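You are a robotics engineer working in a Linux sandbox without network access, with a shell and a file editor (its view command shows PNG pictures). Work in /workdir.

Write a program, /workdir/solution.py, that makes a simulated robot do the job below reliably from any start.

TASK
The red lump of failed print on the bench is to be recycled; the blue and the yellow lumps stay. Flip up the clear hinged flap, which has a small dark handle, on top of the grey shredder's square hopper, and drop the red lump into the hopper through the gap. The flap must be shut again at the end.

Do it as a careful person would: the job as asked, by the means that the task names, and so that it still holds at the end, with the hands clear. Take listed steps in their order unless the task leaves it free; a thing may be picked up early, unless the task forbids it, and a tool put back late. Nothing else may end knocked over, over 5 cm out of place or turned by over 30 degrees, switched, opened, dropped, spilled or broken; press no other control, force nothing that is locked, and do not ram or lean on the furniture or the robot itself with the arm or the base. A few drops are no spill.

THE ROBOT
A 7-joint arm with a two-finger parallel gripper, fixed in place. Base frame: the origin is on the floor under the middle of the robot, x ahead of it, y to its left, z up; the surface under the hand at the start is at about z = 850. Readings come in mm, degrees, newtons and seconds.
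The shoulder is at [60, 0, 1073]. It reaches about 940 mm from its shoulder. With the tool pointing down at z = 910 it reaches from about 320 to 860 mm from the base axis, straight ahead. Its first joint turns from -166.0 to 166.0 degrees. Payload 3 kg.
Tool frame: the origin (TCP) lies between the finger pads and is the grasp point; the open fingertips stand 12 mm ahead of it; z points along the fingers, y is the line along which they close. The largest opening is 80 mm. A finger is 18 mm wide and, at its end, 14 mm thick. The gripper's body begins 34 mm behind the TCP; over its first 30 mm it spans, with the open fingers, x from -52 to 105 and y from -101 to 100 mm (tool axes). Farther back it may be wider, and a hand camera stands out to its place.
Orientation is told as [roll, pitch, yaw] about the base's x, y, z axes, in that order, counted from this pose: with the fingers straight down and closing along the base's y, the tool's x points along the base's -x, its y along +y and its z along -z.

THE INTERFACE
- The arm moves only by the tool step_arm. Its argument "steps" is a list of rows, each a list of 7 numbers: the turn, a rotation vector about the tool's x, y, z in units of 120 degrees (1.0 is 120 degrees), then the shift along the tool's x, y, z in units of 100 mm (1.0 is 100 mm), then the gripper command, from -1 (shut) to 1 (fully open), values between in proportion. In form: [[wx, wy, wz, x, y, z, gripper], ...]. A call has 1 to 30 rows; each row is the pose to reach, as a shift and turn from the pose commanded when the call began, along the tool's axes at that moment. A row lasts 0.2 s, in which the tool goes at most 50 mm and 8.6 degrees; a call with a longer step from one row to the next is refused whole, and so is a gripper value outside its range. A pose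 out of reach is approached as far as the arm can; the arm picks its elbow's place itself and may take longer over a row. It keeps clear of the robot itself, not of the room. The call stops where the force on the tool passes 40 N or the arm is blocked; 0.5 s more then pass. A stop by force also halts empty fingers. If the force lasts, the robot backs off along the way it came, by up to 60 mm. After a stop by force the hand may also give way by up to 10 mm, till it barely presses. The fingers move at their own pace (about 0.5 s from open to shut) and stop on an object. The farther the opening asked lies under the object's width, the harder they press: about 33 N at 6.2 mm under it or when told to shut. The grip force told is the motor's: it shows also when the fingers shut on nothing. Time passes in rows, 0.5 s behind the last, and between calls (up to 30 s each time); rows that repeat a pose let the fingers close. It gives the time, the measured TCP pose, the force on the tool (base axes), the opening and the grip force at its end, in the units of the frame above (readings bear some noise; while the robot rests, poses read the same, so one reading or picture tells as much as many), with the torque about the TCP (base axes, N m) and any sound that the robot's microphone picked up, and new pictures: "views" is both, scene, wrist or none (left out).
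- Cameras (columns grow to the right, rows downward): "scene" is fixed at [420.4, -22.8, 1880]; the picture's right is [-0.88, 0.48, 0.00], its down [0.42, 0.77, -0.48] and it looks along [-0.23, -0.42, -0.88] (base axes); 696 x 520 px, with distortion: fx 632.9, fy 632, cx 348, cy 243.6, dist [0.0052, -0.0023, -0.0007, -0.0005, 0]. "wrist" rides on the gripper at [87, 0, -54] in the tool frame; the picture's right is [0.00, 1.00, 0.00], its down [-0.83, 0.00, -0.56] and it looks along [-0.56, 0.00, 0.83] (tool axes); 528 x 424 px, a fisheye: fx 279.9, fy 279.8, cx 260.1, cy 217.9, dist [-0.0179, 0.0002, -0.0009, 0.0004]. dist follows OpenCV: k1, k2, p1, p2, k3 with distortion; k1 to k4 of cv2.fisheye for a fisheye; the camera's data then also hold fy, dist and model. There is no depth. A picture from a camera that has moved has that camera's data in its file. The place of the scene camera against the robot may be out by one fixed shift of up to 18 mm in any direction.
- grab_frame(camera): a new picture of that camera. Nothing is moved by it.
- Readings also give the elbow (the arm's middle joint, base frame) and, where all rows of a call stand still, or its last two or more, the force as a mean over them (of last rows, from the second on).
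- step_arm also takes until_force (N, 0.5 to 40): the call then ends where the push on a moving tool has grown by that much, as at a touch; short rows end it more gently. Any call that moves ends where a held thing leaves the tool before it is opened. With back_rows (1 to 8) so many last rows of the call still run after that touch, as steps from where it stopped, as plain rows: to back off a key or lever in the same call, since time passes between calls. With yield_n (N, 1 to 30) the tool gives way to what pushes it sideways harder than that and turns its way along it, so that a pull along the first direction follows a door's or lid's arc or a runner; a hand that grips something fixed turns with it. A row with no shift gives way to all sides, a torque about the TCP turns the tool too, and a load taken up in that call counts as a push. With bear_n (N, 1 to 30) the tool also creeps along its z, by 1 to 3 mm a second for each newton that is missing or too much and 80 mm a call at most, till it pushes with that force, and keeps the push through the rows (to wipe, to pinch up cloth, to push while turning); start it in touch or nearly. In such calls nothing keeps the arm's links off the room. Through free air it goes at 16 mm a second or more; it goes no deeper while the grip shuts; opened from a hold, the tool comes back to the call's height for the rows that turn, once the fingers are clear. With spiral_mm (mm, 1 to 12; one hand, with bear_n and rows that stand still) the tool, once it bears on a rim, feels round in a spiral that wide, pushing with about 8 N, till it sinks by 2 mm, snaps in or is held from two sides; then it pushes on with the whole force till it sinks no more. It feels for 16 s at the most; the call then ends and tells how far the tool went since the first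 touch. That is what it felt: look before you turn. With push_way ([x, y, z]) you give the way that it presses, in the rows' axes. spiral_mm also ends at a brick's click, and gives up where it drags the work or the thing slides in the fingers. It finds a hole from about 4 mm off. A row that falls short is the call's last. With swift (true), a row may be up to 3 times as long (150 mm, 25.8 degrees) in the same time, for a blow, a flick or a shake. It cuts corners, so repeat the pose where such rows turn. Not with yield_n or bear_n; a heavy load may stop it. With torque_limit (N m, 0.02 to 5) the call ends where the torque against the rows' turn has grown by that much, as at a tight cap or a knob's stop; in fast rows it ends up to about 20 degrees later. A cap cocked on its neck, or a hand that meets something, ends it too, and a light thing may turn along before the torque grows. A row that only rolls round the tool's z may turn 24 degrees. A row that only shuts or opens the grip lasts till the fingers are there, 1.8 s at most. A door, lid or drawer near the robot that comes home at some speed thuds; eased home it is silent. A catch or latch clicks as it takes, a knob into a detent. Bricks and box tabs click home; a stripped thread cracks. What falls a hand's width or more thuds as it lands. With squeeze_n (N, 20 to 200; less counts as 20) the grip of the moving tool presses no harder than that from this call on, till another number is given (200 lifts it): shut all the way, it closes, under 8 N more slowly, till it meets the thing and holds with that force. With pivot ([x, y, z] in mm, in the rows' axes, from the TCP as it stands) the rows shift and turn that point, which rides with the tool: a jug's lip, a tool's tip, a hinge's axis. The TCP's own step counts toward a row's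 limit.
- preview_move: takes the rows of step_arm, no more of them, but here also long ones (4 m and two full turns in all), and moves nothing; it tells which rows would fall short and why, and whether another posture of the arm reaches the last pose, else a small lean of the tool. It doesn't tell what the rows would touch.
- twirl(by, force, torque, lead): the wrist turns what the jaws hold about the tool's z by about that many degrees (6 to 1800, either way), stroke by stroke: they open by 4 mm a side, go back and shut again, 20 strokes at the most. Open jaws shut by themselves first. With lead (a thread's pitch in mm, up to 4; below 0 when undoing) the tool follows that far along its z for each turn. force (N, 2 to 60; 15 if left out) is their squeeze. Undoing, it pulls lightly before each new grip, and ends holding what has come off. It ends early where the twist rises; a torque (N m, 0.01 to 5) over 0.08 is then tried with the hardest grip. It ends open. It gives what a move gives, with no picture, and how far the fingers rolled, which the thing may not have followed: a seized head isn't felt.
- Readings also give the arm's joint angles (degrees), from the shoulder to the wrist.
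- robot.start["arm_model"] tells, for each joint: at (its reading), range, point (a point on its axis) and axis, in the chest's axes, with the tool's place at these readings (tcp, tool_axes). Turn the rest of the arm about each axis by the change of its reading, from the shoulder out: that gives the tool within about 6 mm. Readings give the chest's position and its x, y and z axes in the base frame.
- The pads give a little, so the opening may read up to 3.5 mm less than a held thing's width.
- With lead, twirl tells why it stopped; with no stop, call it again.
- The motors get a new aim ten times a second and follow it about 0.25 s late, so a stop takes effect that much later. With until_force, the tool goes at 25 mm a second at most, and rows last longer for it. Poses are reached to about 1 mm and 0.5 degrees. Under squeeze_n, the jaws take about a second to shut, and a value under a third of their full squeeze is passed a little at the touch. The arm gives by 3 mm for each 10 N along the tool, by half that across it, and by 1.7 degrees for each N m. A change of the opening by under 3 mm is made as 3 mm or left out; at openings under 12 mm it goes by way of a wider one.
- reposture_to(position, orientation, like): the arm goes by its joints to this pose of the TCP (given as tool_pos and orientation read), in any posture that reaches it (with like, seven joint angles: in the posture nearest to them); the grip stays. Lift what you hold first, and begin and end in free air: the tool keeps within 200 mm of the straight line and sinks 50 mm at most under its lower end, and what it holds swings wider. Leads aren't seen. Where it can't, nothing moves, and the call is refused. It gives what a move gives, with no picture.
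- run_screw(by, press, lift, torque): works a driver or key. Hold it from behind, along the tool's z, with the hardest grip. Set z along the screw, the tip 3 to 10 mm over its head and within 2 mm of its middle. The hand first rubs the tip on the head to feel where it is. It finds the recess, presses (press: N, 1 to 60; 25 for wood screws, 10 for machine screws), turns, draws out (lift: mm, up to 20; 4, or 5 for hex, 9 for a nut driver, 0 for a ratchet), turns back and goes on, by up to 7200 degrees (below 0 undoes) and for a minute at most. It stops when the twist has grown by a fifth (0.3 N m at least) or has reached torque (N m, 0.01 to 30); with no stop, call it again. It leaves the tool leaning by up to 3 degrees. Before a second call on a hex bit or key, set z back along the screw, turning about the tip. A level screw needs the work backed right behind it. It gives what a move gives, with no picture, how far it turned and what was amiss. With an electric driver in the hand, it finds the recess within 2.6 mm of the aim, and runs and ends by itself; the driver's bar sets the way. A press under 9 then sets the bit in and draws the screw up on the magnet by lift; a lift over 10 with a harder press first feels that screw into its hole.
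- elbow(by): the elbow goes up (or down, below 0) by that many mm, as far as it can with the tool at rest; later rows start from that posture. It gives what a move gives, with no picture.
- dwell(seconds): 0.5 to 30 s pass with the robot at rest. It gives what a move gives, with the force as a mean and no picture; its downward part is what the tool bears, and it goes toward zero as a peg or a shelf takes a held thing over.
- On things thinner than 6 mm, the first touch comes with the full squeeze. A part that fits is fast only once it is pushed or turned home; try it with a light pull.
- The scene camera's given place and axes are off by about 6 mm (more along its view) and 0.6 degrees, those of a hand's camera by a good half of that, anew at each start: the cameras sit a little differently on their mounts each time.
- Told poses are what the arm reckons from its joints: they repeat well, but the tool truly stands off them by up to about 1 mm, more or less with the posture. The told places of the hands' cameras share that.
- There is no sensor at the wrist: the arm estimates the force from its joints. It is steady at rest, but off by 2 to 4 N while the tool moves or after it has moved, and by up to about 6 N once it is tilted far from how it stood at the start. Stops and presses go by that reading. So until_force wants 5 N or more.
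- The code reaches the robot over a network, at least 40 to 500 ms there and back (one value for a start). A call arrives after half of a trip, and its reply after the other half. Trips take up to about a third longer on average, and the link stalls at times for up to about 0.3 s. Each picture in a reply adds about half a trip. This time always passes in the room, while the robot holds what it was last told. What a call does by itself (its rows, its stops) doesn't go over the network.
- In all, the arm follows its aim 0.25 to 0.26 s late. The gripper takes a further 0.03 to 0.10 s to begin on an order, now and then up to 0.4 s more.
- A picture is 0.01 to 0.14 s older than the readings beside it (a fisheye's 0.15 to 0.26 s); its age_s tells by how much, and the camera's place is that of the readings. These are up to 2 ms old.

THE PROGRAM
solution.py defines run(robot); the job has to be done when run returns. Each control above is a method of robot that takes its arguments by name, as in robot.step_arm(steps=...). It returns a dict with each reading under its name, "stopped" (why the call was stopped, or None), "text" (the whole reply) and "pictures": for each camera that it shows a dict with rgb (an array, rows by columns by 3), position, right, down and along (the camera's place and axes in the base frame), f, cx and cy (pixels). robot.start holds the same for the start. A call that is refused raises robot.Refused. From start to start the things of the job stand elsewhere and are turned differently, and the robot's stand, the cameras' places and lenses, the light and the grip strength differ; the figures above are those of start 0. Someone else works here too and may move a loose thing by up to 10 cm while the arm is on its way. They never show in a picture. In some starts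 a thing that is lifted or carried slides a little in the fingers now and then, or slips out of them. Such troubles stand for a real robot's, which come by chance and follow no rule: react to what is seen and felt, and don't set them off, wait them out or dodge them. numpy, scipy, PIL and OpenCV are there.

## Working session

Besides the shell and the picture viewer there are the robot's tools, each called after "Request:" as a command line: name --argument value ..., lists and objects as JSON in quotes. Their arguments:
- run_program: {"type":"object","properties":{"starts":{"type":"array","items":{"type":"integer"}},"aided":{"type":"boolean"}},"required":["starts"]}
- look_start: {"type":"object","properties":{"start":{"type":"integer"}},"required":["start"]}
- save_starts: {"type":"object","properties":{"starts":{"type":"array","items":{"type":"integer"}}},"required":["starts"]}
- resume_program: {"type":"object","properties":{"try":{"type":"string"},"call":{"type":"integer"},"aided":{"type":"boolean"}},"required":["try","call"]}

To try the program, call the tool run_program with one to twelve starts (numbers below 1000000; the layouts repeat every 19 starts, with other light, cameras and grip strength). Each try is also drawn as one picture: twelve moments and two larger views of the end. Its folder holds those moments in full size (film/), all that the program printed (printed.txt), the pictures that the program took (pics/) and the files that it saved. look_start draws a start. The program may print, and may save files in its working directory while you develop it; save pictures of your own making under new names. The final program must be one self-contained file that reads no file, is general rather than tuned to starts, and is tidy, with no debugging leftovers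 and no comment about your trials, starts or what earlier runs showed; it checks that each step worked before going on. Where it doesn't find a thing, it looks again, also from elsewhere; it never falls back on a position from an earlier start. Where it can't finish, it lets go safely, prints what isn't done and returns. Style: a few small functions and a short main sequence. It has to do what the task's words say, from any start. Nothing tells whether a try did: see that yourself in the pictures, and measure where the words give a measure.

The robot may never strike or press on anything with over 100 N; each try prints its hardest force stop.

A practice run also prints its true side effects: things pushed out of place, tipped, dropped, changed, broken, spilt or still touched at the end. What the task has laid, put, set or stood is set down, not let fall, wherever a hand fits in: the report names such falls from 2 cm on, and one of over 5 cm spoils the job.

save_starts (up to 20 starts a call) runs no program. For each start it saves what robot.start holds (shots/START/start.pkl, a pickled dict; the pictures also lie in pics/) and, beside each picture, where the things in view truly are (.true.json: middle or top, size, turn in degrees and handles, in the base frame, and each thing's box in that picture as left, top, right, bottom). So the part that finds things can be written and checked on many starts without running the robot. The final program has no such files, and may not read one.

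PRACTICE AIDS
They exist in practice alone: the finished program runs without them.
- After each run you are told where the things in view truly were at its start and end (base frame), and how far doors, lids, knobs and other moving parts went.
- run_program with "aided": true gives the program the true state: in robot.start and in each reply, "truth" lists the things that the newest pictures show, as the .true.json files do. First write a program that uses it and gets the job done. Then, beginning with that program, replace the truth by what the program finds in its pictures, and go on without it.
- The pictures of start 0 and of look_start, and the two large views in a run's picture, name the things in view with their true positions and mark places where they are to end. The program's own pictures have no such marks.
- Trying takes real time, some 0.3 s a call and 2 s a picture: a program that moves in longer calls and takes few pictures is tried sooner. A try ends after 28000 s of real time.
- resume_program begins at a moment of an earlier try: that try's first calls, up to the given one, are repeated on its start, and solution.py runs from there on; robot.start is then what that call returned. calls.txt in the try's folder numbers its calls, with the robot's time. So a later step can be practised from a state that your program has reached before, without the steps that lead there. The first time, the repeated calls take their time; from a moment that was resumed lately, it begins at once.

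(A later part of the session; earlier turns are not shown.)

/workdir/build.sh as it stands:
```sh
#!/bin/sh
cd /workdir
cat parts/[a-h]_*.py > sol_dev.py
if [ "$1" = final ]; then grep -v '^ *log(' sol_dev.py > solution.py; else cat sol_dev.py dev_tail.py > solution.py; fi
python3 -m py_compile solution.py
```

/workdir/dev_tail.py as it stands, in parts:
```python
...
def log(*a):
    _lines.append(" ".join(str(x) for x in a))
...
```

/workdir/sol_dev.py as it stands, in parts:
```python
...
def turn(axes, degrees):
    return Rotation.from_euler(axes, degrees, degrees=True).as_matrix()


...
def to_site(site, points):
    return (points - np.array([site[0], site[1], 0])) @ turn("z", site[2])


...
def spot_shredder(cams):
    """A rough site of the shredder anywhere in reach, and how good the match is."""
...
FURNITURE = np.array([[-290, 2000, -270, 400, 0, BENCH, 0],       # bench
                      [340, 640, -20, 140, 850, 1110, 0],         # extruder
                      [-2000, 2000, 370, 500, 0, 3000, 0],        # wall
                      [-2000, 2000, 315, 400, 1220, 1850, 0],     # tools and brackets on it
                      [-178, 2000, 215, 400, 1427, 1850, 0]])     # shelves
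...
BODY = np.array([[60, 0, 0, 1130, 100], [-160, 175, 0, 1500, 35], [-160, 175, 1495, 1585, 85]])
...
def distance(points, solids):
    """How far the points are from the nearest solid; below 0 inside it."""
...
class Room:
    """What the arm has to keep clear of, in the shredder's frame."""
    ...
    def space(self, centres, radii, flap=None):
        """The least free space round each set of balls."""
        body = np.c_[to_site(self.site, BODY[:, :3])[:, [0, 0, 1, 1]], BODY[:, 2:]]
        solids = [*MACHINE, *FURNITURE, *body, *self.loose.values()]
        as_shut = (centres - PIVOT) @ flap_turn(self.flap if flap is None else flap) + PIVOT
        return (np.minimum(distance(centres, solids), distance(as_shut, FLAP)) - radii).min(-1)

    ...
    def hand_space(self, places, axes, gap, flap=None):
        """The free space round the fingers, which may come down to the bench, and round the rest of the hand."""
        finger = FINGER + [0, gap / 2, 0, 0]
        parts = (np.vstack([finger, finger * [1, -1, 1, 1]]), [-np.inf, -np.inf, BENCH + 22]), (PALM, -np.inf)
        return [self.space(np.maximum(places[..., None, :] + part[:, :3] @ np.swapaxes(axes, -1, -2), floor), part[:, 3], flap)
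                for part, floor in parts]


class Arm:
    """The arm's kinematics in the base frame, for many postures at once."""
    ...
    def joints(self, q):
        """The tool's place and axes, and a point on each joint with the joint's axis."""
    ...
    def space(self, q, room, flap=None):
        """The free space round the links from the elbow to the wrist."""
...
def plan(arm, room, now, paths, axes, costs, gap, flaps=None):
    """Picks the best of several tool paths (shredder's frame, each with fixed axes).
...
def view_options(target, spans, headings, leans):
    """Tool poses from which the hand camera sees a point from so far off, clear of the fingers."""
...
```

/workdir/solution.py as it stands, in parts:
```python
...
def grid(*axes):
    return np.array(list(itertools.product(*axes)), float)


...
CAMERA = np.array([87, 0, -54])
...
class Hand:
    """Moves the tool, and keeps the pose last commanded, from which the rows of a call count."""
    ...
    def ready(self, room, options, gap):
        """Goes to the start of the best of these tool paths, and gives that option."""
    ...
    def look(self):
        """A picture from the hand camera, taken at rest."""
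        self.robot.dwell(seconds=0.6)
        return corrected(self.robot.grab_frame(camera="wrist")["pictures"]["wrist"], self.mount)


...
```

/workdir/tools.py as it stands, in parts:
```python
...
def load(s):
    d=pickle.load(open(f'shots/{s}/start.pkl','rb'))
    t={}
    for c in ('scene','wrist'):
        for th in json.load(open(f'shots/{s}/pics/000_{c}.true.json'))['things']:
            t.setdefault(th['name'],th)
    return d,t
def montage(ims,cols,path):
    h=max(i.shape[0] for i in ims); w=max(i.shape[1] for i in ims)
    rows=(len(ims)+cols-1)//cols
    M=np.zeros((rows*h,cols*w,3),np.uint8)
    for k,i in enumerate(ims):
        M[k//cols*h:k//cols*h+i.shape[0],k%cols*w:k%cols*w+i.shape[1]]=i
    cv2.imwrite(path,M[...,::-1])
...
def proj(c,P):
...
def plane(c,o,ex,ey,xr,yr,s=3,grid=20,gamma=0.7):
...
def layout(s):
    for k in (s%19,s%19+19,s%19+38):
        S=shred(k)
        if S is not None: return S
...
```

Request:
save_starts --starts '[1910,1929,1948,1967,1986,2005,2024,2043,2062,2081,1917,1936,1955,1974,1993,2012,2031,2050,2069,2088]'

```text
shots/1910: start.pkl, pics/000_scene.true.json, pics/000_wrist.true.json
shots/1929: start.pkl, pics/000_scene.true.json, pics/000_wrist.true.json
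shots/1948: start.pkl, pics/000_scene.true.json, pics/000_wrist.true.json
shots/1967: start.pkl, pics/000_scene.true.json, pics/000_wrist.true.json
shots/1986: start.pkl, pics/000_scene.true.json, pics/000_wrist.true.json
shots/2005: start.pkl, pics/000_scene.true.json, pics/000_wrist.true.json
shots/2024: start.pkl, pics/000_scene.true.json, pics/000_wrist.true.json
shots/2043: start.pkl, pics/000_scene.true.json, pics/000_wrist.true.json
shots/2062: start.pkl, pics/000_scene.true.json, pics/000_wrist.true.json
shots/2081: start.pkl, pics/000_scene.true.json, pics/000_wrist.true.json
shots/1917: start.pkl, pics/000_scene.true.json, pics/000_wrist.true.json
shots/1936: start.pkl, pics/000_scene.true.json, pics/000_wrist.true.json
shots/1955: start.pkl, pics/000_scene.true.json, pics/000_wrist.true.json
shots/1974: start.pkl, pics/000_scene.true.json, pics/000_wrist.true.json
shots/1993: start.pkl, pics/000_scene.true.json, pics/000_wrist.true.json
shots/2012: start.pkl, pics/000_scene.true.json, pics/000_wrist.true.json
shots/2031: start.pkl, pics/000_scene.true.json, pics/000_wrist.true.json
shots/2050: start.pkl, pics/000_scene.true.json, pics/000_wrist.true.json
shots/2069: start.pkl, pics/000_scene.true.json, pics/000_wrist.true.json
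shots/2088: start.pkl, pics/000_scene.true.json, pics/000_wrist.true.json
```

Request:
save_starts --starts '[1900,1919,1938,1957,1903,1922,1941,1960,1907,1926,1945,1964,1912,1931,1950,1969,1918,1937,1956,1975]'

```text
shots/1900: start.pkl, pics/000_scene.true.json, pics/000_wrist.true.json
shots/1919: start.pkl, pics/000_scene.true.json, pics/000_wrist.true.json
shots/1938: start.pkl, pics/000_scene.true.json, pics/000_wrist.true.json
shots/1957: start.pkl, pics/000_scene.true.json, pics/000_wrist.true.json
shots/1903: start.pkl, pics/000_scene.true.json, pics/000_wrist.true.json
shots/1922: start.pkl, pics/000_scene.true.json, pics/000_wrist.true.json
shots/1941: start.pkl, pics/000_scene.true.json, pics/000_wrist.true.json
shots/1960: start.pkl, pics/000_scene.true.json, pics/000_wrist.true.json
shots/1907: start.pkl, pics/000_scene.true.json, pics/000_wrist.true.json
shots/1926: start.pkl, pics/000_scene.true.json, pics/000_wrist.true.json
shots/1945: start.pkl, pics/000_scene.true.json, pics/000_wrist.true.json
shots/1964: start.pkl, pics/000_scene.true.json, pics/000_wrist.true.json
shots/1912: start.pkl, pics/000_scene.true.json, pics/000_wrist.true.json
shots/1931: start.pkl, pics/000_scene.true.json, pics/000_wrist.true.json
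shots/1950: start.pkl, pics/000_scene.true.json, pics/000_wrist.true.json
shots/1969: start.pkl, pics/000_scene.true.json, pics/000_wrist.true.json
shots/1918: start.pkl, pics/000_scene.true.json, pics/000_wrist.true.json
shots/1937: start.pkl, pics/000_scene.true.json, pics/000_wrist.true.json
shots/1956: start.pkl, pics/000_scene.true.json, pics/000_wrist.true.json
shots/1975: start.pkl, pics/000_scene.true.json, pics/000_wrist.true.json
```

```bash
cd /workdir && export OMP_NUM_THREADS=1 && time python3 t_first.py $(ls shots | awk '$1>1800') 2>&1 | cut -c1-330
```

```text
1907 (7) FAIL match 0.85 err [ 4.  0. -3.] []
1910 (10) match 0.68 err [ 0.  6. -2.] routes [(26, 49, 3, 201)] start 1 min 1 zmin 1250 0s q 
1924 (5) match 0.84 err [-6. -3.  2.] routes [(15, 27, 2, 152)] start -2 min -2 zmin 1250 0s q 
1929 (10) match 0.70 err [ 17. -13.  -7.] routes [(26, 1, 2, 83)] start 73 min 73 zmin 1250 0s q 
1936 (17) match 0.85 err [ 0.  4. -2.] routes [(24, 20, 2, 176)] start 33 min 23 zmin 1250 0s q 
1948 (10) match 0.83 err [  9. -10.  -2.] routes [(20, 29, 3, 144)] start 9 min 9 zmin 1250 0s q 
1967 (10) FAIL match 0.78 err [1. 1. 1.] [(22, 41, 0, 0), (101, 199, 0, 0), (22, 41, 0, 0), (103, 203, 0, 0), (22, 41, 0, 0), (106, 209, 0, 0), (22, 41, 0, 0), (112, 221, 0, 0), (22, 41, 0, 0), (111, 219, 0, 0), (22, 41, 0, 0), (100, 197, 0, 0)]
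1981 (5) match 0.85 err [  6. -15.  -1.] routes [(12, 21, 3, 187)] start 1 min 1 zmin 1250 0s q 
1993 (17) match 0.85 err [-1.  3. -1.] routes [(23, 43, 3, 185)] start 7 min 7 zmin 1250 0s q 
2000 (5) match 0.86 err [  3. -14.   1.] routes [(16, 27, 3, 105)] start 20 min 20 zmin 1250 0s q 
2024 (10) match 0.76 err [  6. -13.  -4.] routes [(22, 41, 0, 0), (109, 215, 3, 1175)] start -25 min -25 zmin 1214 1s q [array([ 52., -31.,  33., 111.,  16.,  95.,  83.]), array([-46., -22.,  11., 118.,   3., 124.,  79.]), array([ 58.,  -7.,  23., 102.,   3.,  77.,  -1.])]
2043 (10) match 0.82 err [ 0. -0. -3.] routes [(22, 33, 3, 147)] start 17 min 17 zmin 1250 0s q 
2081 (10) match 0.81 err [31. 14. -4.] routes [(21, 1, 2, 72)] start 110 min 90 zmin 1250 0s q 
2114 (5) match 0.83 err [ 1. -1.  4.] routes [(14, 21, 2, 86)] start 24 min 24 zmin 1250 0s q 
2152 (5) match 0.84 err [ 8. -9.  1.] routes [(13, 13, 2, 93)] start 11 min 11 zmin 1250 0s q 
2190 (5) match 0.84 err [-7.  4.  2.] routes [(9, 15, 2, 664)] start -12 min -12 zmin 1194 0s q 
60 starts
real	0m13.401s
user	0m23.304s
sys	0m1.479s
```

```bash
cd /workdir && export OMP_NUM_THREADS=1 && python3 - <<'E'
from tools import *
import sol_dev as D
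np.set_printoptions(suppress=True,precision=0,linewidth=200)
D.log=lambda *a: None
for s in (1907,1967,2024,2190,1910):
    d,t=load(s); S=layout(s); arm=D.Arm(d); q=np.array(d['joint angles'])
    site,match=D.spot_shredder(list(d['pictures'].values()))
    rough=D.Room(site,unseen=[*D.FURNITURE[0,:5],D.BENCH+90,0])
    at,f,pts,_=arm.joints(q[None])
    print(s,'q',q,'tcp',at[0],'elbow',pts[0,3],'wrist',pts[0,5],'toolx',f[0,:,0].round(2).tolist(),'space',rough.hand_space(D.to_site(site,at),D.turn('z',-site[2])@f,80),arm.space(q[None],rough))
    for v in D.SHREDDER_VIEWS:
        paths,axes,costs=D.view_options(*v)
        try: i,g=D.plan(arm,rough,q,paths,axes,costs,80); print('  ',g)
        except D.Unfinished as e: print('  ',e,np.min(rough.hand_space(paths,axes[:,None],80),0).ravel())
montage([cv2.resize(load(s)[0]['pictures'][c]['rgb'],(528,400)) for s in (1967,1910,1929) for c in ('scene','wrist')],2,'pics/tight.png')
E
```

```text
1907 q [ 62. -13.   3.  91.   1. 102.  66.] tcp [ 246.  418. 1352.] elbow [  60.   11. 1399.] wrist [ 209.  337. 1559.] toolx [-1.0, 0.0, -0.0] space [array([294.]), array([302.])] [102.]
   the hand has no room or no reach there [115. 124. 131. 117. 127. 134. 119. 130. 138.]
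   [55. 10.  3. 81. -2. 81. 11.]
   [63. 22.  2. 57. -8. 98. 67.]
1967 q [ 60. -32.  44. 107.  22.  96. 102.] tcp [-174.  372. 1285.] elbow [ -48.  -72. 1373.] wrist [-156.  286. 1492.] toolx [-1.0, -0.0, -0.0] space [array([96.]), array([61.])] [-32.]
   [62. -4. 20. 98.  2. 77. -5.]
   [  58.   20.   24.   67.   -0.   97. -106.]
   [ 55.   3.  19.  83.   6.  90. -61.]
2024 q [ 52. -31.  33. 111.  16.  95.  83.] tcp [  -3.  411. 1284.] elbow [ -39.  -52. 1380.] wrist [ -14.  324. 1491.] toolx [-1.0, -0.0, -0.0] space [array([191.]), array([134.])] [-25.]
   [ 58.  -7.  23. 102.   3.  77.  -1.]
   [  52.   14.   28.   75.    1.   94. -102.]
   [ 56.  -2.  17.  89.   7.  88. -58.]
2190 q [  44.   43.  116.   93.  -39.  105. -204.] tcp [-241.  411. 1286.] elbow [ 142.  185. 1330.] wrist [-160.  375. 1493.] toolx [-1.0, 0.0, 0.0] space [array([150.]), array([102.])] [-12.]
   [ 72.  30.  41.  60. -38.  96.  88.]
   [59. 18. 33. 73. -9. 84. -7.]
   [ 67.  23.  36.  60. -20.  96.  51.]
1910 q [122.   6. -13.  80.   1.  94. 109.] tcp [-137.  543. 1286.] elbow [  17.  104. 1379.] wrist [-108.  459. 1493.] toolx [-1.0, 0.0, 0.0] space [array([152.]), array([72.])] [1.]
   [101.  -3. -17.  98.  -1.  77.   1.]
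   [  81.   18.   -7.   68.   10.   97. -108.]
   [ 84.   2. -10.  84.   7.  89. -58.]
```

View /workdir/pics/tight.png

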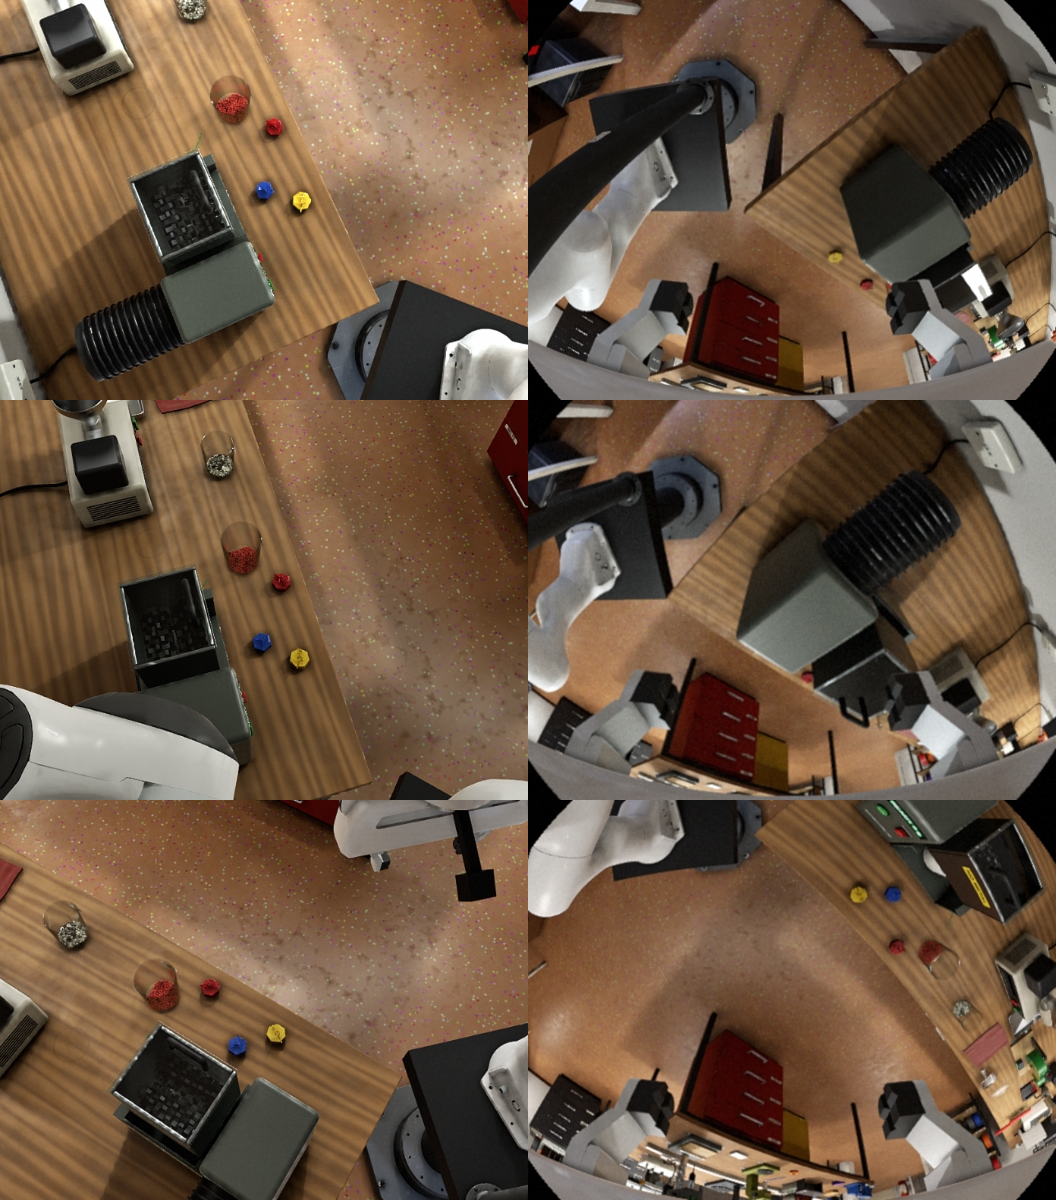

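```bash
cd /workdir && export OMP_NUM_THREADS=1 && python3 - <<'E'
from tools import *
import sol_dev as D
np.set_printoptions(suppress=True,precision=0,linewidth=200)
D.log=lambda *a: None
def parts(arm,q):
    at,facing,points,spins=arm.joints(q)
    elbow,wrist,fore,side=points[:,3],points[:,5],spins[:,4],spins[:,5]; head=at-207*facing[...,2]
    P=[(elbow+55*spins[:,3],65),(elbow-55*spins[:,3],65),(wrist-290*fore,62),(wrist-220*fore,60),(wrist-150*fore+70*side,42),(wrist-80*fore+82*side,40),(wrist+80*side,52),(wrist,58),((wrist+head)/2,52),(head+15*facing[...,2],50),(head-40*facing[...,2],52)]
    return np.stack([c for c,_ in P],1),np.array([r for _,r in P])
body=np.c_[D.BODY[:,[0,0,1,1]],D.BODY[:,2:]]
for s in (1967,2024,24,105,2190,1910,1924,25,83,100,1981):
    d,t=load(s); S=layout(s); arm=D.Arm(d); q=np.array(d['joint angles']); room=D.Room(S)
    c,r=parts(arm,q[None]); print(s,q,'mast',D.distance(c[0],body[1:2])-r,'head',D.distance(c[0],body[2:])-r)
    if s in (1967,2024):
        print(c[0].tolist().__len__(), c[0].round().tolist())
        qq=q+np.outer(np.arange(0,-40,-3),np.eye(7)[0]); print(' q1',arm.space(qq,room))
        g=np.array([62,-4,20,98,2,77,-5.]); print(' direct',arm.space(np.linspace(q,g,30),room))
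E
```

```text
1967 [ 60. -32.  44. 107.  22.  96. 102.] mast [163. 189.  86.  19. -17. -13.  33.  18.  67. 112. 113.] head [163. 163.  42. -20. -22. -28. -17. -32.  17.  64.  60.]
11 [[-98.0, -81.0, 1352.0], [3.0, -64.0, 1393.0], [-96.0, 4.0, 1459.0], [-110.0, 72.0, 1467.0], [-193.0, 125.0, 1475.0], [-220.0, 191.0, 1483.0], [-234.0, 269.0, 1492.0], [-156.0, 286.0, 1492.0], [-165.0, 329.0, 1492.0], [-175.0, 372.0, 1477.0], [-175.0, 372.0, 1532.0]]
 q1 [-32. -32. -47. -61. -67. -63. -48. -34. -28. -25. -22. -17. -11.  -8.]
 direct [-32. -30. -36. -45. -53. -56. -55. -53. -52. -43. -38. -38. -38. -38. -38. -34. -24. -15.  -5.   5.  15.  25.  35.  45.  55.  65.  73.  78.  83.  87.]
2024 [ 52. -31.  33. 111.  16.  95.  83.] mast [129. 192.  79.  41. -19.  22.  85. 115. 158. 198. 198.] head [130. 165.  33.  -4. -25. -24.  35.  65. 108. 149. 147.]
11 [[-91.0, -44.0, 1364.0], [13.0, -60.0, 1395.0], [-51.0, 37.0, 1467.0], [-42.0, 106.0, 1473.0], [-103.0, 184.0, 1478.0], [-106.0, 255.0, 1484.0], [-94.0, 334.0, 1491.0], [-14.0, 324.0, 1491.0], [-9.0, 367.0, 1491.0], [-3.0, 411.0, 1476.0], [-3.0, 411.0, 1531.0]]
 q1 [-25. -25. -25. -23. -15.  -4.   8.  20.  22.  23.  25.  27.  29.  32.]
 direct [-25. -27. -28. -29. -30. -31. -29. -26. -21. -16. -11.  -5.   1.   7.  13.  19.  25.  31.  37.  43.  49.  55.  62.  68.  73.  76.  79.  82.  86.  87.]
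24 [ 48. -43.  52. 105.  34. 103. 100.] mast [166. 182. 101.  37.  45.  45.  60.   3.  50.  95.  97.] head [195. 170.  70.  11.  11.   1.  10. -47.   0.  47.  43.]
105 [ 53. -31.  34. 111.  17.  95.  84.] mast [133. 192.  78.  38. -27.  13.  77. 106. 149. 190. 190.] head [133. 165.  33.  -7. -25. -29.  27.  56.  99. 141. 138.]
2190 [  44.   43.  116.   93.  -39.  105. -204.] mast [195. 215. 173. 130.  53.  26.  44. 107. 134. 164. 164.] head [183. 239. 139.  93.  19. -12.  -6.  57.  85. 115. 112.]
1910 [122.   6. -13.  80.   1.  94. 109.] mast [ 53. 135.  50.  51.  48. 107. 172. 196. 241. 283. 283.] head [ 70. 124.   5.   4.   1.  57. 122. 146. 191. 234. 231.]
1924 [ 78.  -6.  23.  93.   2.  92. 100.] mast [ 97. 178.  86.  75.  47.  93. 153. 187. 229. 269. 269.] head [ 87. 151.  37.  26.  -2.  43. 103. 137. 179. 220. 217.]
25 [ 62. -22.  20. 100.   7. 100.  81.] mast [127. 211. 117.  99.  53.  85. 138. 181. 219. 254. 262.] head [113. 179.  68.  49.   2.  31.  83. 127. 165. 202. 200.]
83 [ 70. -10.  23.  92.   4.  98.  93.] mast [105. 189.  99.  86.  51.  92. 150. 188. 228. 266. 271.] head [ 92. 159.  49.  36.   1.  41.  98. 136. 177. 215. 213.]
100 [122.   6. -13.  80.   1.  94. 109.] mast [ 52. 133.  48.  49.  46. 106. 171. 194. 240. 282. 281.] head [ 70. 122.   4.   2.  -1.  56. 121. 145. 190. 232. 230.]
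1981 [122.   6. -13.  80.   1.  94. 109.] mast [ 53. 135.  50.  51.  49. 108. 173. 197. 242. 284. 283.] head [ 70. 123.   5.   4.   1.  58. 123. 147. 192. 234. 232.]
```

```bash
cd /workdir && export OMP_NUM_THREADS=1 && python3 - <<'E'
from tools import *
import os
np.set_printoptions(suppress=True,precision=0,linewidth=200)
ss=sorted(int(x) for x in os.listdir('shots'))
for L in (5,10,17,7,1):
    S=layout(L); print('layout',L,S,'bearing',round(np.degrees(np.arctan2(S[1],S[0]))))
    rows=[]
    for s in ss:
        if s%19==L:
            d,t=load(s); p=np.array(d['tool_pos']); rows.append((round(np.degrees(np.arctan2(p[1],p[0]))),round(np.hypot(*p[:2])),round(p[2]),s))
    print('  ',sorted(rows))
E
```

```text
layout 5 [177. 742. -45.] bearing 77
   [(41, 485, 1369, 2019), (42, 485, 1390, 2247), (43, 491, 1316, 2209), (46, 489, 1371, 81), (48, 537, 1313, 2057), (50, 463, 1318, 176), (56, 383, 1333, 2266), (56, 486, 1358, 2228), (58, 403, 1380, 2171), (60, 409, 1358, 138), (60, 464, 1323, 2095), (61, 485, 1380, 233), (66, 485, 1335, 2133), (67, 485, 1353, 195), (70, 389, 1322, 2076), (70, 471, 1324, 1962), (71, 411, 1398, 1943), (72, 389, 1374, 2038), (72, 485, 1327, 1905), (83, 405, 1391, 2000), (87, 410, 1413, 119), (89, 487, 1364, 2152), (95, 513, 1284, 1924), (96, 560, 1285, 157), (98, 560, 1285, 2114), (104, 336, 1309, 5), (104, 560, 1285, 1981), (105, 560, 1285, 100), (109, 485, 1323, 43), (112, 485, 1329, 62), (114, 485, 1342, 214), (120, 476, 1286, 2190), (124, 411, 1285, 24)]
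layout 10 [106. 672.  45.] bearing 81
   [(28, 395, 1352, 1986), (33, 435, 1342, 10), (36, 485, 1388, 2005), (40, 485, 1364, 29), (45, 534, 1327, 2081), (48, 526, 1309, 143), (55, 440, 1336, 86), (58, 396, 1386, 1929), (68, 550, 1317, 48), (70, 485, 1339, 67), (79, 336, 1393, 2043), (80, 485, 1371, 2062), (85, 485, 1319, 1948), (90, 411, 1284, 2024), (93, 410, 1284, 105), (98, 547, 1322, 124), (104, 560, 1286, 1910), (115, 411, 1285, 1967)]
layout 17 [318. 530.  45.] bearing 59
   [(2, 471, 1326, 169), (6, 452, 1335, 17), (10, 464, 1414, 1955), (16, 380, 1329, 2050), (18, 485, 1391, 2012), (22, 486, 1365, 131), (22, 499, 1353, 2031), (27, 485, 1310, 2088), (28, 486, 1309, 207), (39, 549, 1343, 93), (49, 398, 1322, 1974), (49, 412, 1414, 36), (57, 410, 1410, 112), (59, 527, 1336, 1917), (61, 497, 1334, 2069), (63, 481, 1313, 74), (68, 490, 1340, 226), (72, 440, 1383, 150), (73, 428, 1337, 188), (80, 385, 1364, 1993), (86, 411, 1390, 1936), (88, 411, 1373, 245), (89, 464, 1285, 55), (90, 467, 1338, 606)]
layout 7 [500. 550. -90.] bearing 48
   [(9, 448, 1352, 64), (17, 382, 1389, 26), (44, 418, 1359, 1945), (45, 458, 1405, 1964), (48, 398, 1306, 1926), (60, 485, 1352, 1907), (74, 456, 1391, 7), (76, 504, 1311, 45), (89, 485, 1323, 83)]
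layout 1 [500. 300. -90.] bearing 31
   [(-9, 441, 1406, 1), (-6, 556, 1314, 58), (14, 535, 1309, 39), (20, 392, 1394, 20), (73, 439, 1306, 77)]
```

```bash
cd /workdir && ls runs | awk -F_ '{print $1}' | uniq -c | tr '\n' ' '; ls runs | grep -E "^0(1[6-9]|2[0-2])"; ls runs/022*/pics runs/021*/pics | head -30
```

```text
      1 002       1 003       1 004       1 005       6 008       6 009       1 010       5 011       4 012       8 013       7 014      12 015       1 020       1 021       1 022       4 023       6 024      10 025       9 026       3 027       6 028       3 029 020_start6
021_start24
022_start17
runs/021_start24/pics:
000_scene.json
000_scene.png
000_wrist.json
000_wrist.png

runs/022_start17/pics:
000_scene.json
000_scene.png
000_wrist.json
000_wrist.png
005_wrist.json
005_wrist.png
010_wrist.json
010_wrist.png
```

```bash
cd /workdir && python3 - <<'E'
from tools import *
import json
ims=[]
for n in ('005','010'):
    c=json.load(open(f'runs/022_start17/pics/{n}_wrist.json')); c['rgb']=cv2.imread(f'runs/022_start17/pics/{n}_wrist.png')[...,::-1].copy()
    print({k:v for k,v in c.items() if k!='rgb'})
    if 'f' not in c: c['f']=c['fx']
    im=cv2.resize((255*(c['rgb']/255.)**0.7).astype(np.uint8),None,fx=1.5,fy=1.5,interpolation=cv2.INTER_CUBIC)
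    a=np.linspace(0,2*np.pi,40)
    for z,r in ((1400,35),(1495,85),(1585,85)):
        for p in proj(c,np.c_[-160+r*np.cos(a),175+r*np.sin(a),0*a+z]): cv2.circle(im,tuple((p*1.5).astype(int)),1,(0,255,0),-1)
    ims.append(im)
montage(ims,2,'pics/pole.png')
E
```

```text
{'position': [162.2, 289.7, 1399.9], 'right': [-0.5519, -0.2899, 0.7819], 'down': [0.7571, 0.2187, 0.6155], 'along': [-0.3495, 0.9317, 0.0988], 'f': 279.9, 'cx': 260.1, 'cy': 217.9, 'fy': 279.8, 'dist': [-0.0179, 0.0002, -0.0009, 0.0004], 'model': 'fisheye', 'age_s': 0.162}
{'position': [281.4, 424.3, 1279.8], 'right': [-0.5833, -0.8117, 0.0309], 'down': [0.3881, -0.2451, 0.8884], 'along': [-0.7135, 0.5302, 0.458], 'f': 279.9, 'cx': 260.1, 'cy': 217.9, 'fy': 279.8, 'dist': [-0.0179, 0.0002, -0.0009, 0.0004], 'model': 'fisheye', 'age_s': 0.168}
```

View /workdir/pics/pole.png

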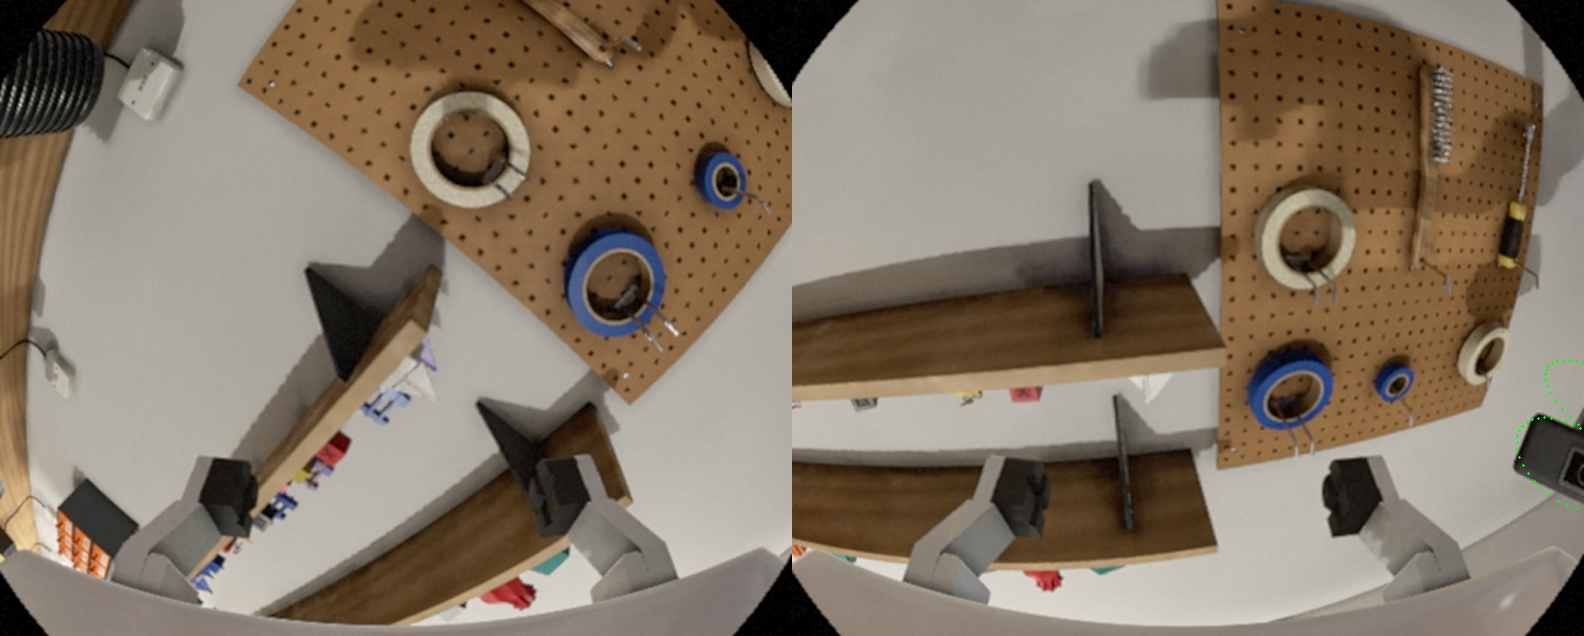

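```bash
cd /workdir && cp dev_tail_plain.py dev_tail.py && cat >> dev_tail.py <<'E'

def _run(robot):
    hand, room = Hand(robot), Room(np.array([0, -3000, 180.0]))
    target = to_site(room.site, np.array([-160, 175, 1520.0]))
    for eyes in (grid((130, 170), (150, 190), (1500, 1540)), grid((-130, -90), (-110, -150), (1500, 1540)), grid((20, 60), (20, 60), (1750, 1800))):
        paths, axes = [], []
        for eye in to_site(room.site, eyes):
            d = (target - eye) / np.linalg.norm(target - eye)
            for roll in range(0, 360, 30):
                R = Rotation.align_vectors([d], [[-0.5, 0, 0.866]])[0].as_matrix() @ Rotation.from_rotvec(np.radians(roll) * np.array([-0.5, 0, 0.866])).as_matrix()
                paths.append([eye - R @ CAMERA]); axes.append(R)
        try:
            hand.ready(room, (np.array(paths), np.array(axes), np.zeros(len(axes))), 80)
            hand.look()
        except Unfinished as e:
            log("no", e)
E
./build.sh; export OMP_NUM_THREADS=1; python3 - <<'E'
# offline check that the trips stay clear of the true furniture
from tools import *
import solution as D
np.set_printoptions(suppress=True,precision=0,linewidth=200)
for s in (16,12):
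    d,t=load(s); S=layout(s); true=D.Room(S)
    class R:
        start=d; Refused=RuntimeError
    qs=[]
    def travel(self,post):
        ww=[self.q,*post]; qq=np.vstack([np.linspace(a,b,40) for a,b in zip(ww,ww[1:])]); at,f,_,_=self.arm.joints(qq)
        print(s,post[-1],np.min([*true.hand_space(D.to_site(S,at),D.turn('z',-S[2])@f,80),self.arm.space(qq,true)]),at[:,2].min()); self.q=post[-1]; return True
    D.Hand.travel=travel; D.Hand.look=lambda self:None
    D._run(R); print([l for l in D._lines if l.startswith('no')])
E
```

```text
16 [ 60. -28. -10. 108.  89. 153. -13.] 77.89933079516618 1314.995466731411
16 [ 35. -71. -16.  92.  64. 131.  -8.] 74.22805343621786 1524.0948571068316
16 [ 68. -37. -19.  77.  83. 135.  87.] 102.84015898775179 1579.3302104620939
[]
12 [ 63. -26.  -7. 118. 102. 153.  37.] 102.64012059161968 1317.4653239735985
12 [ 32. -74. -20. 106.  74. 130.  16.] 76.26238246859872 1513.6790460380198
12 [ 68. -37. -19.  77.  83. 135.  87.] 101.69297808429195 1565.1932374259404
[]
```

Request:
run_program --starts '[16,12]' --aided true

```text
start 16: the program ran to its end; ended at 20 s after 13 calls; force stops 0; side effects: none; picture: runs/033_start16/film.png
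truly, at the start (base frame, mm): failed print middle [570.0, 460.0, 863.0], turned -11.0 degrees
truly, at the end (base frame, mm): failed print middle [570.0, 460.0, 863.0], turned -11.0 degrees
truly, parts that move: shredder lid turns from 0 (shut) to 100 (open) degrees: -0 at the start, -0 to -0 on the way, -0 at the end

start 12: the program ran to its end; ended at 17 s after 13 calls; force stops 0; side effects: none; picture: runs/033_start12/film.png
truly, at the start (base frame, mm): failed print middle [360.0, 579.0, 863.0], turned -48.0 degrees; shredder hopper top [601.0, 460.0, 1015.0], turned -45.0 degrees; shredder lid middle [598.0, 456.0, 1101.0], turned to -0.0 degrees (shut 0.0, open 100.0); plastic shredder power switch middle [454.0, 485.0, 975.0], turned to 7.0 degrees (shut -7.0, open 7.0); plastic shredder run button middle [421.0, 523.0, 980.0], slid to -0.0 (shut 0.0, open 3.0)
truly, at the end (base frame, mm): failed print middle [360.0, 579.0, 863.0], turned -48.0 degrees; shredder hopper top [601.0, 460.0, 1015.0], turned -45.0 degrees
truly, parts that move: shredder lid turns from 0 (shut) to 100 (open) degrees: -0 at the start, -0 to -0 on the way, -0 at the end; plastic shredder power switch turns from -7 (shut) to 7 (open) degrees: 7 at the start, 7 to 7 on the way, 7 at the end; plastic shredder run button slides from 0 (shut) to 3 (open) mm: -0 at the start, -0 to -0 on the way, -0 at the end
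```

```bash
cd /workdir && grep -hE "REFUSED|^no" runs/030_*/log.txt; cat > t_head.py <<'E'
from tools import *
import json,glob
ims=[]
for f in sorted(glob.glob('runs/030_*/pics/*_wrist.json')):
    if '000_' in f: continue
    c=json.load(open(f)); c['rgb']=cv2.imread(f[:-4]+'png')[...,::-1].copy(); print(f,c['position'])
    eye=np.array(c['position']); T=np.array([-160,175,1520.]); n=(T-eye); 
    if eye[2]<1700: n[2]=0
    n/=np.linalg.norm(n); ex=np.cross(n,[0,0,1]); ex/=np.linalg.norm(ex); ey=np.cross(n,ex)
    print(ex.round(2),ey.round(2))
    ims.append(plane(c,T,ex,ey,(-130,130),(-130,130),s=2,grid=40))
montage(ims,3,'pics/pole.png')
E
python3 t_head.py
```

```text
grep: runs/030_*/log.txt: No such file or directory
Traceback (most recent call last):
  File "/workdir/t_head.py", line 12, in <module>
    montage(ims,3,'pics/pole.png')
    ~~~~~~~^^^^^^^^^^^^^^^^^^^^^^^
  File "/workdir/tools.py", line 10, in montage
    h=max(i.shape[0] for i in ims); w=max(i.shape[1] for i in ims)
ValueError: max() iterable argument is empty
```

View /workdir/pics/pole.png

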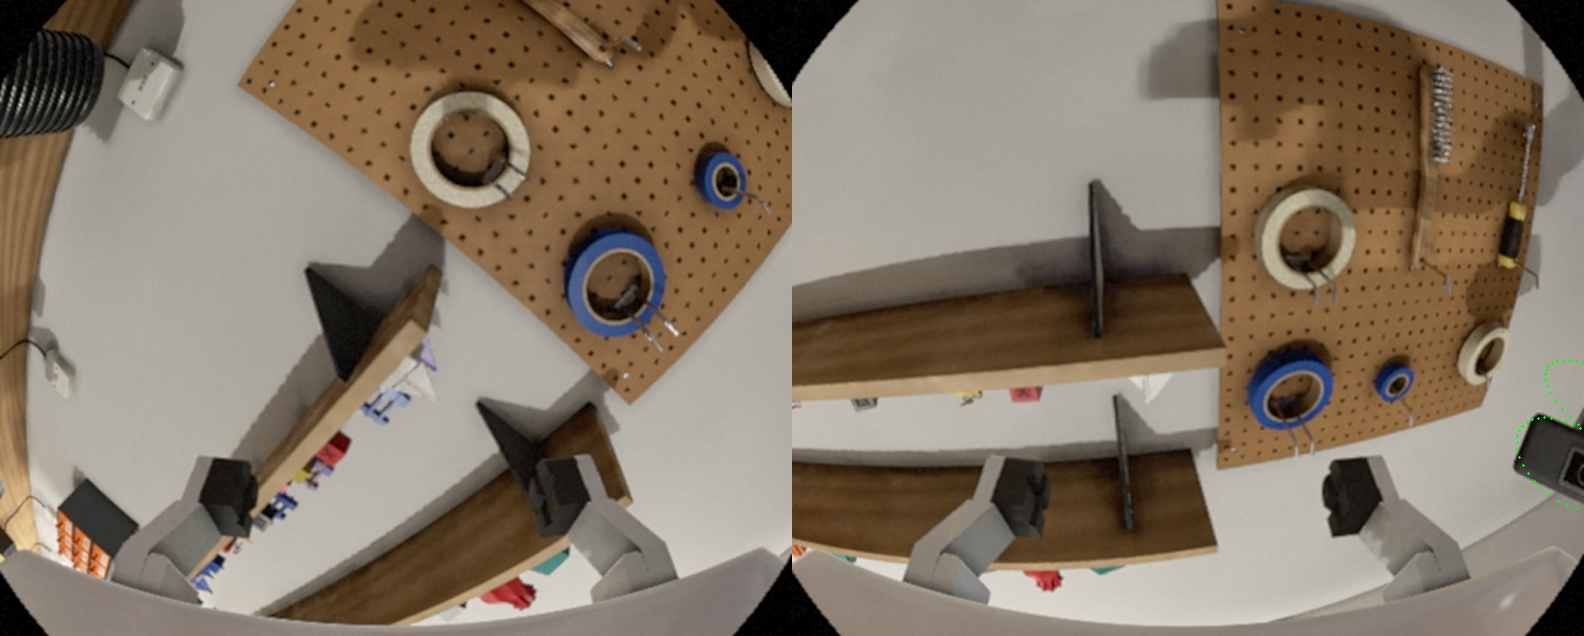

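```bash
cd /workdir && grep -hE "REFUSED|^no" runs/033_*/log.txt; sed -i 's/030_/033_/' t_head.py; python3 t_head.py
```

```text
runs/033_start12/pics/006_wrist.json [129.7, 189.8, 1539.8]
[-0.05  1.    0.  ] [-0.  0. -1.]
runs/033_start12/pics/011_wrist.json [-90.2, -109.4, 1539.9]
[ 0.97  0.24 -0.  ] [-0.  0. -1.]
runs/033_start12/pics/016_wrist.json [20.2, 19.9, 1749.3]
[ 0.65  0.76 -0.  ] [ 0.53 -0.45 -0.72]
runs/033_start16/pics/006_wrist.json [129.4, 149.6, 1499.1]
[ 0.09  1.   -0.  ] [-0.  0. -1.]
runs/033_start16/pics/010_wrist.json [-89.9, -109.6, 1539.4]
[ 0.97  0.24 -0.  ] [-0.  0. -1.]
runs/033_start16/pics/016_wrist.json [20.0, 19.7, 1748.7]
[ 0.65  0.76 -0.  ] [ 0.52 -0.45 -0.72]
```

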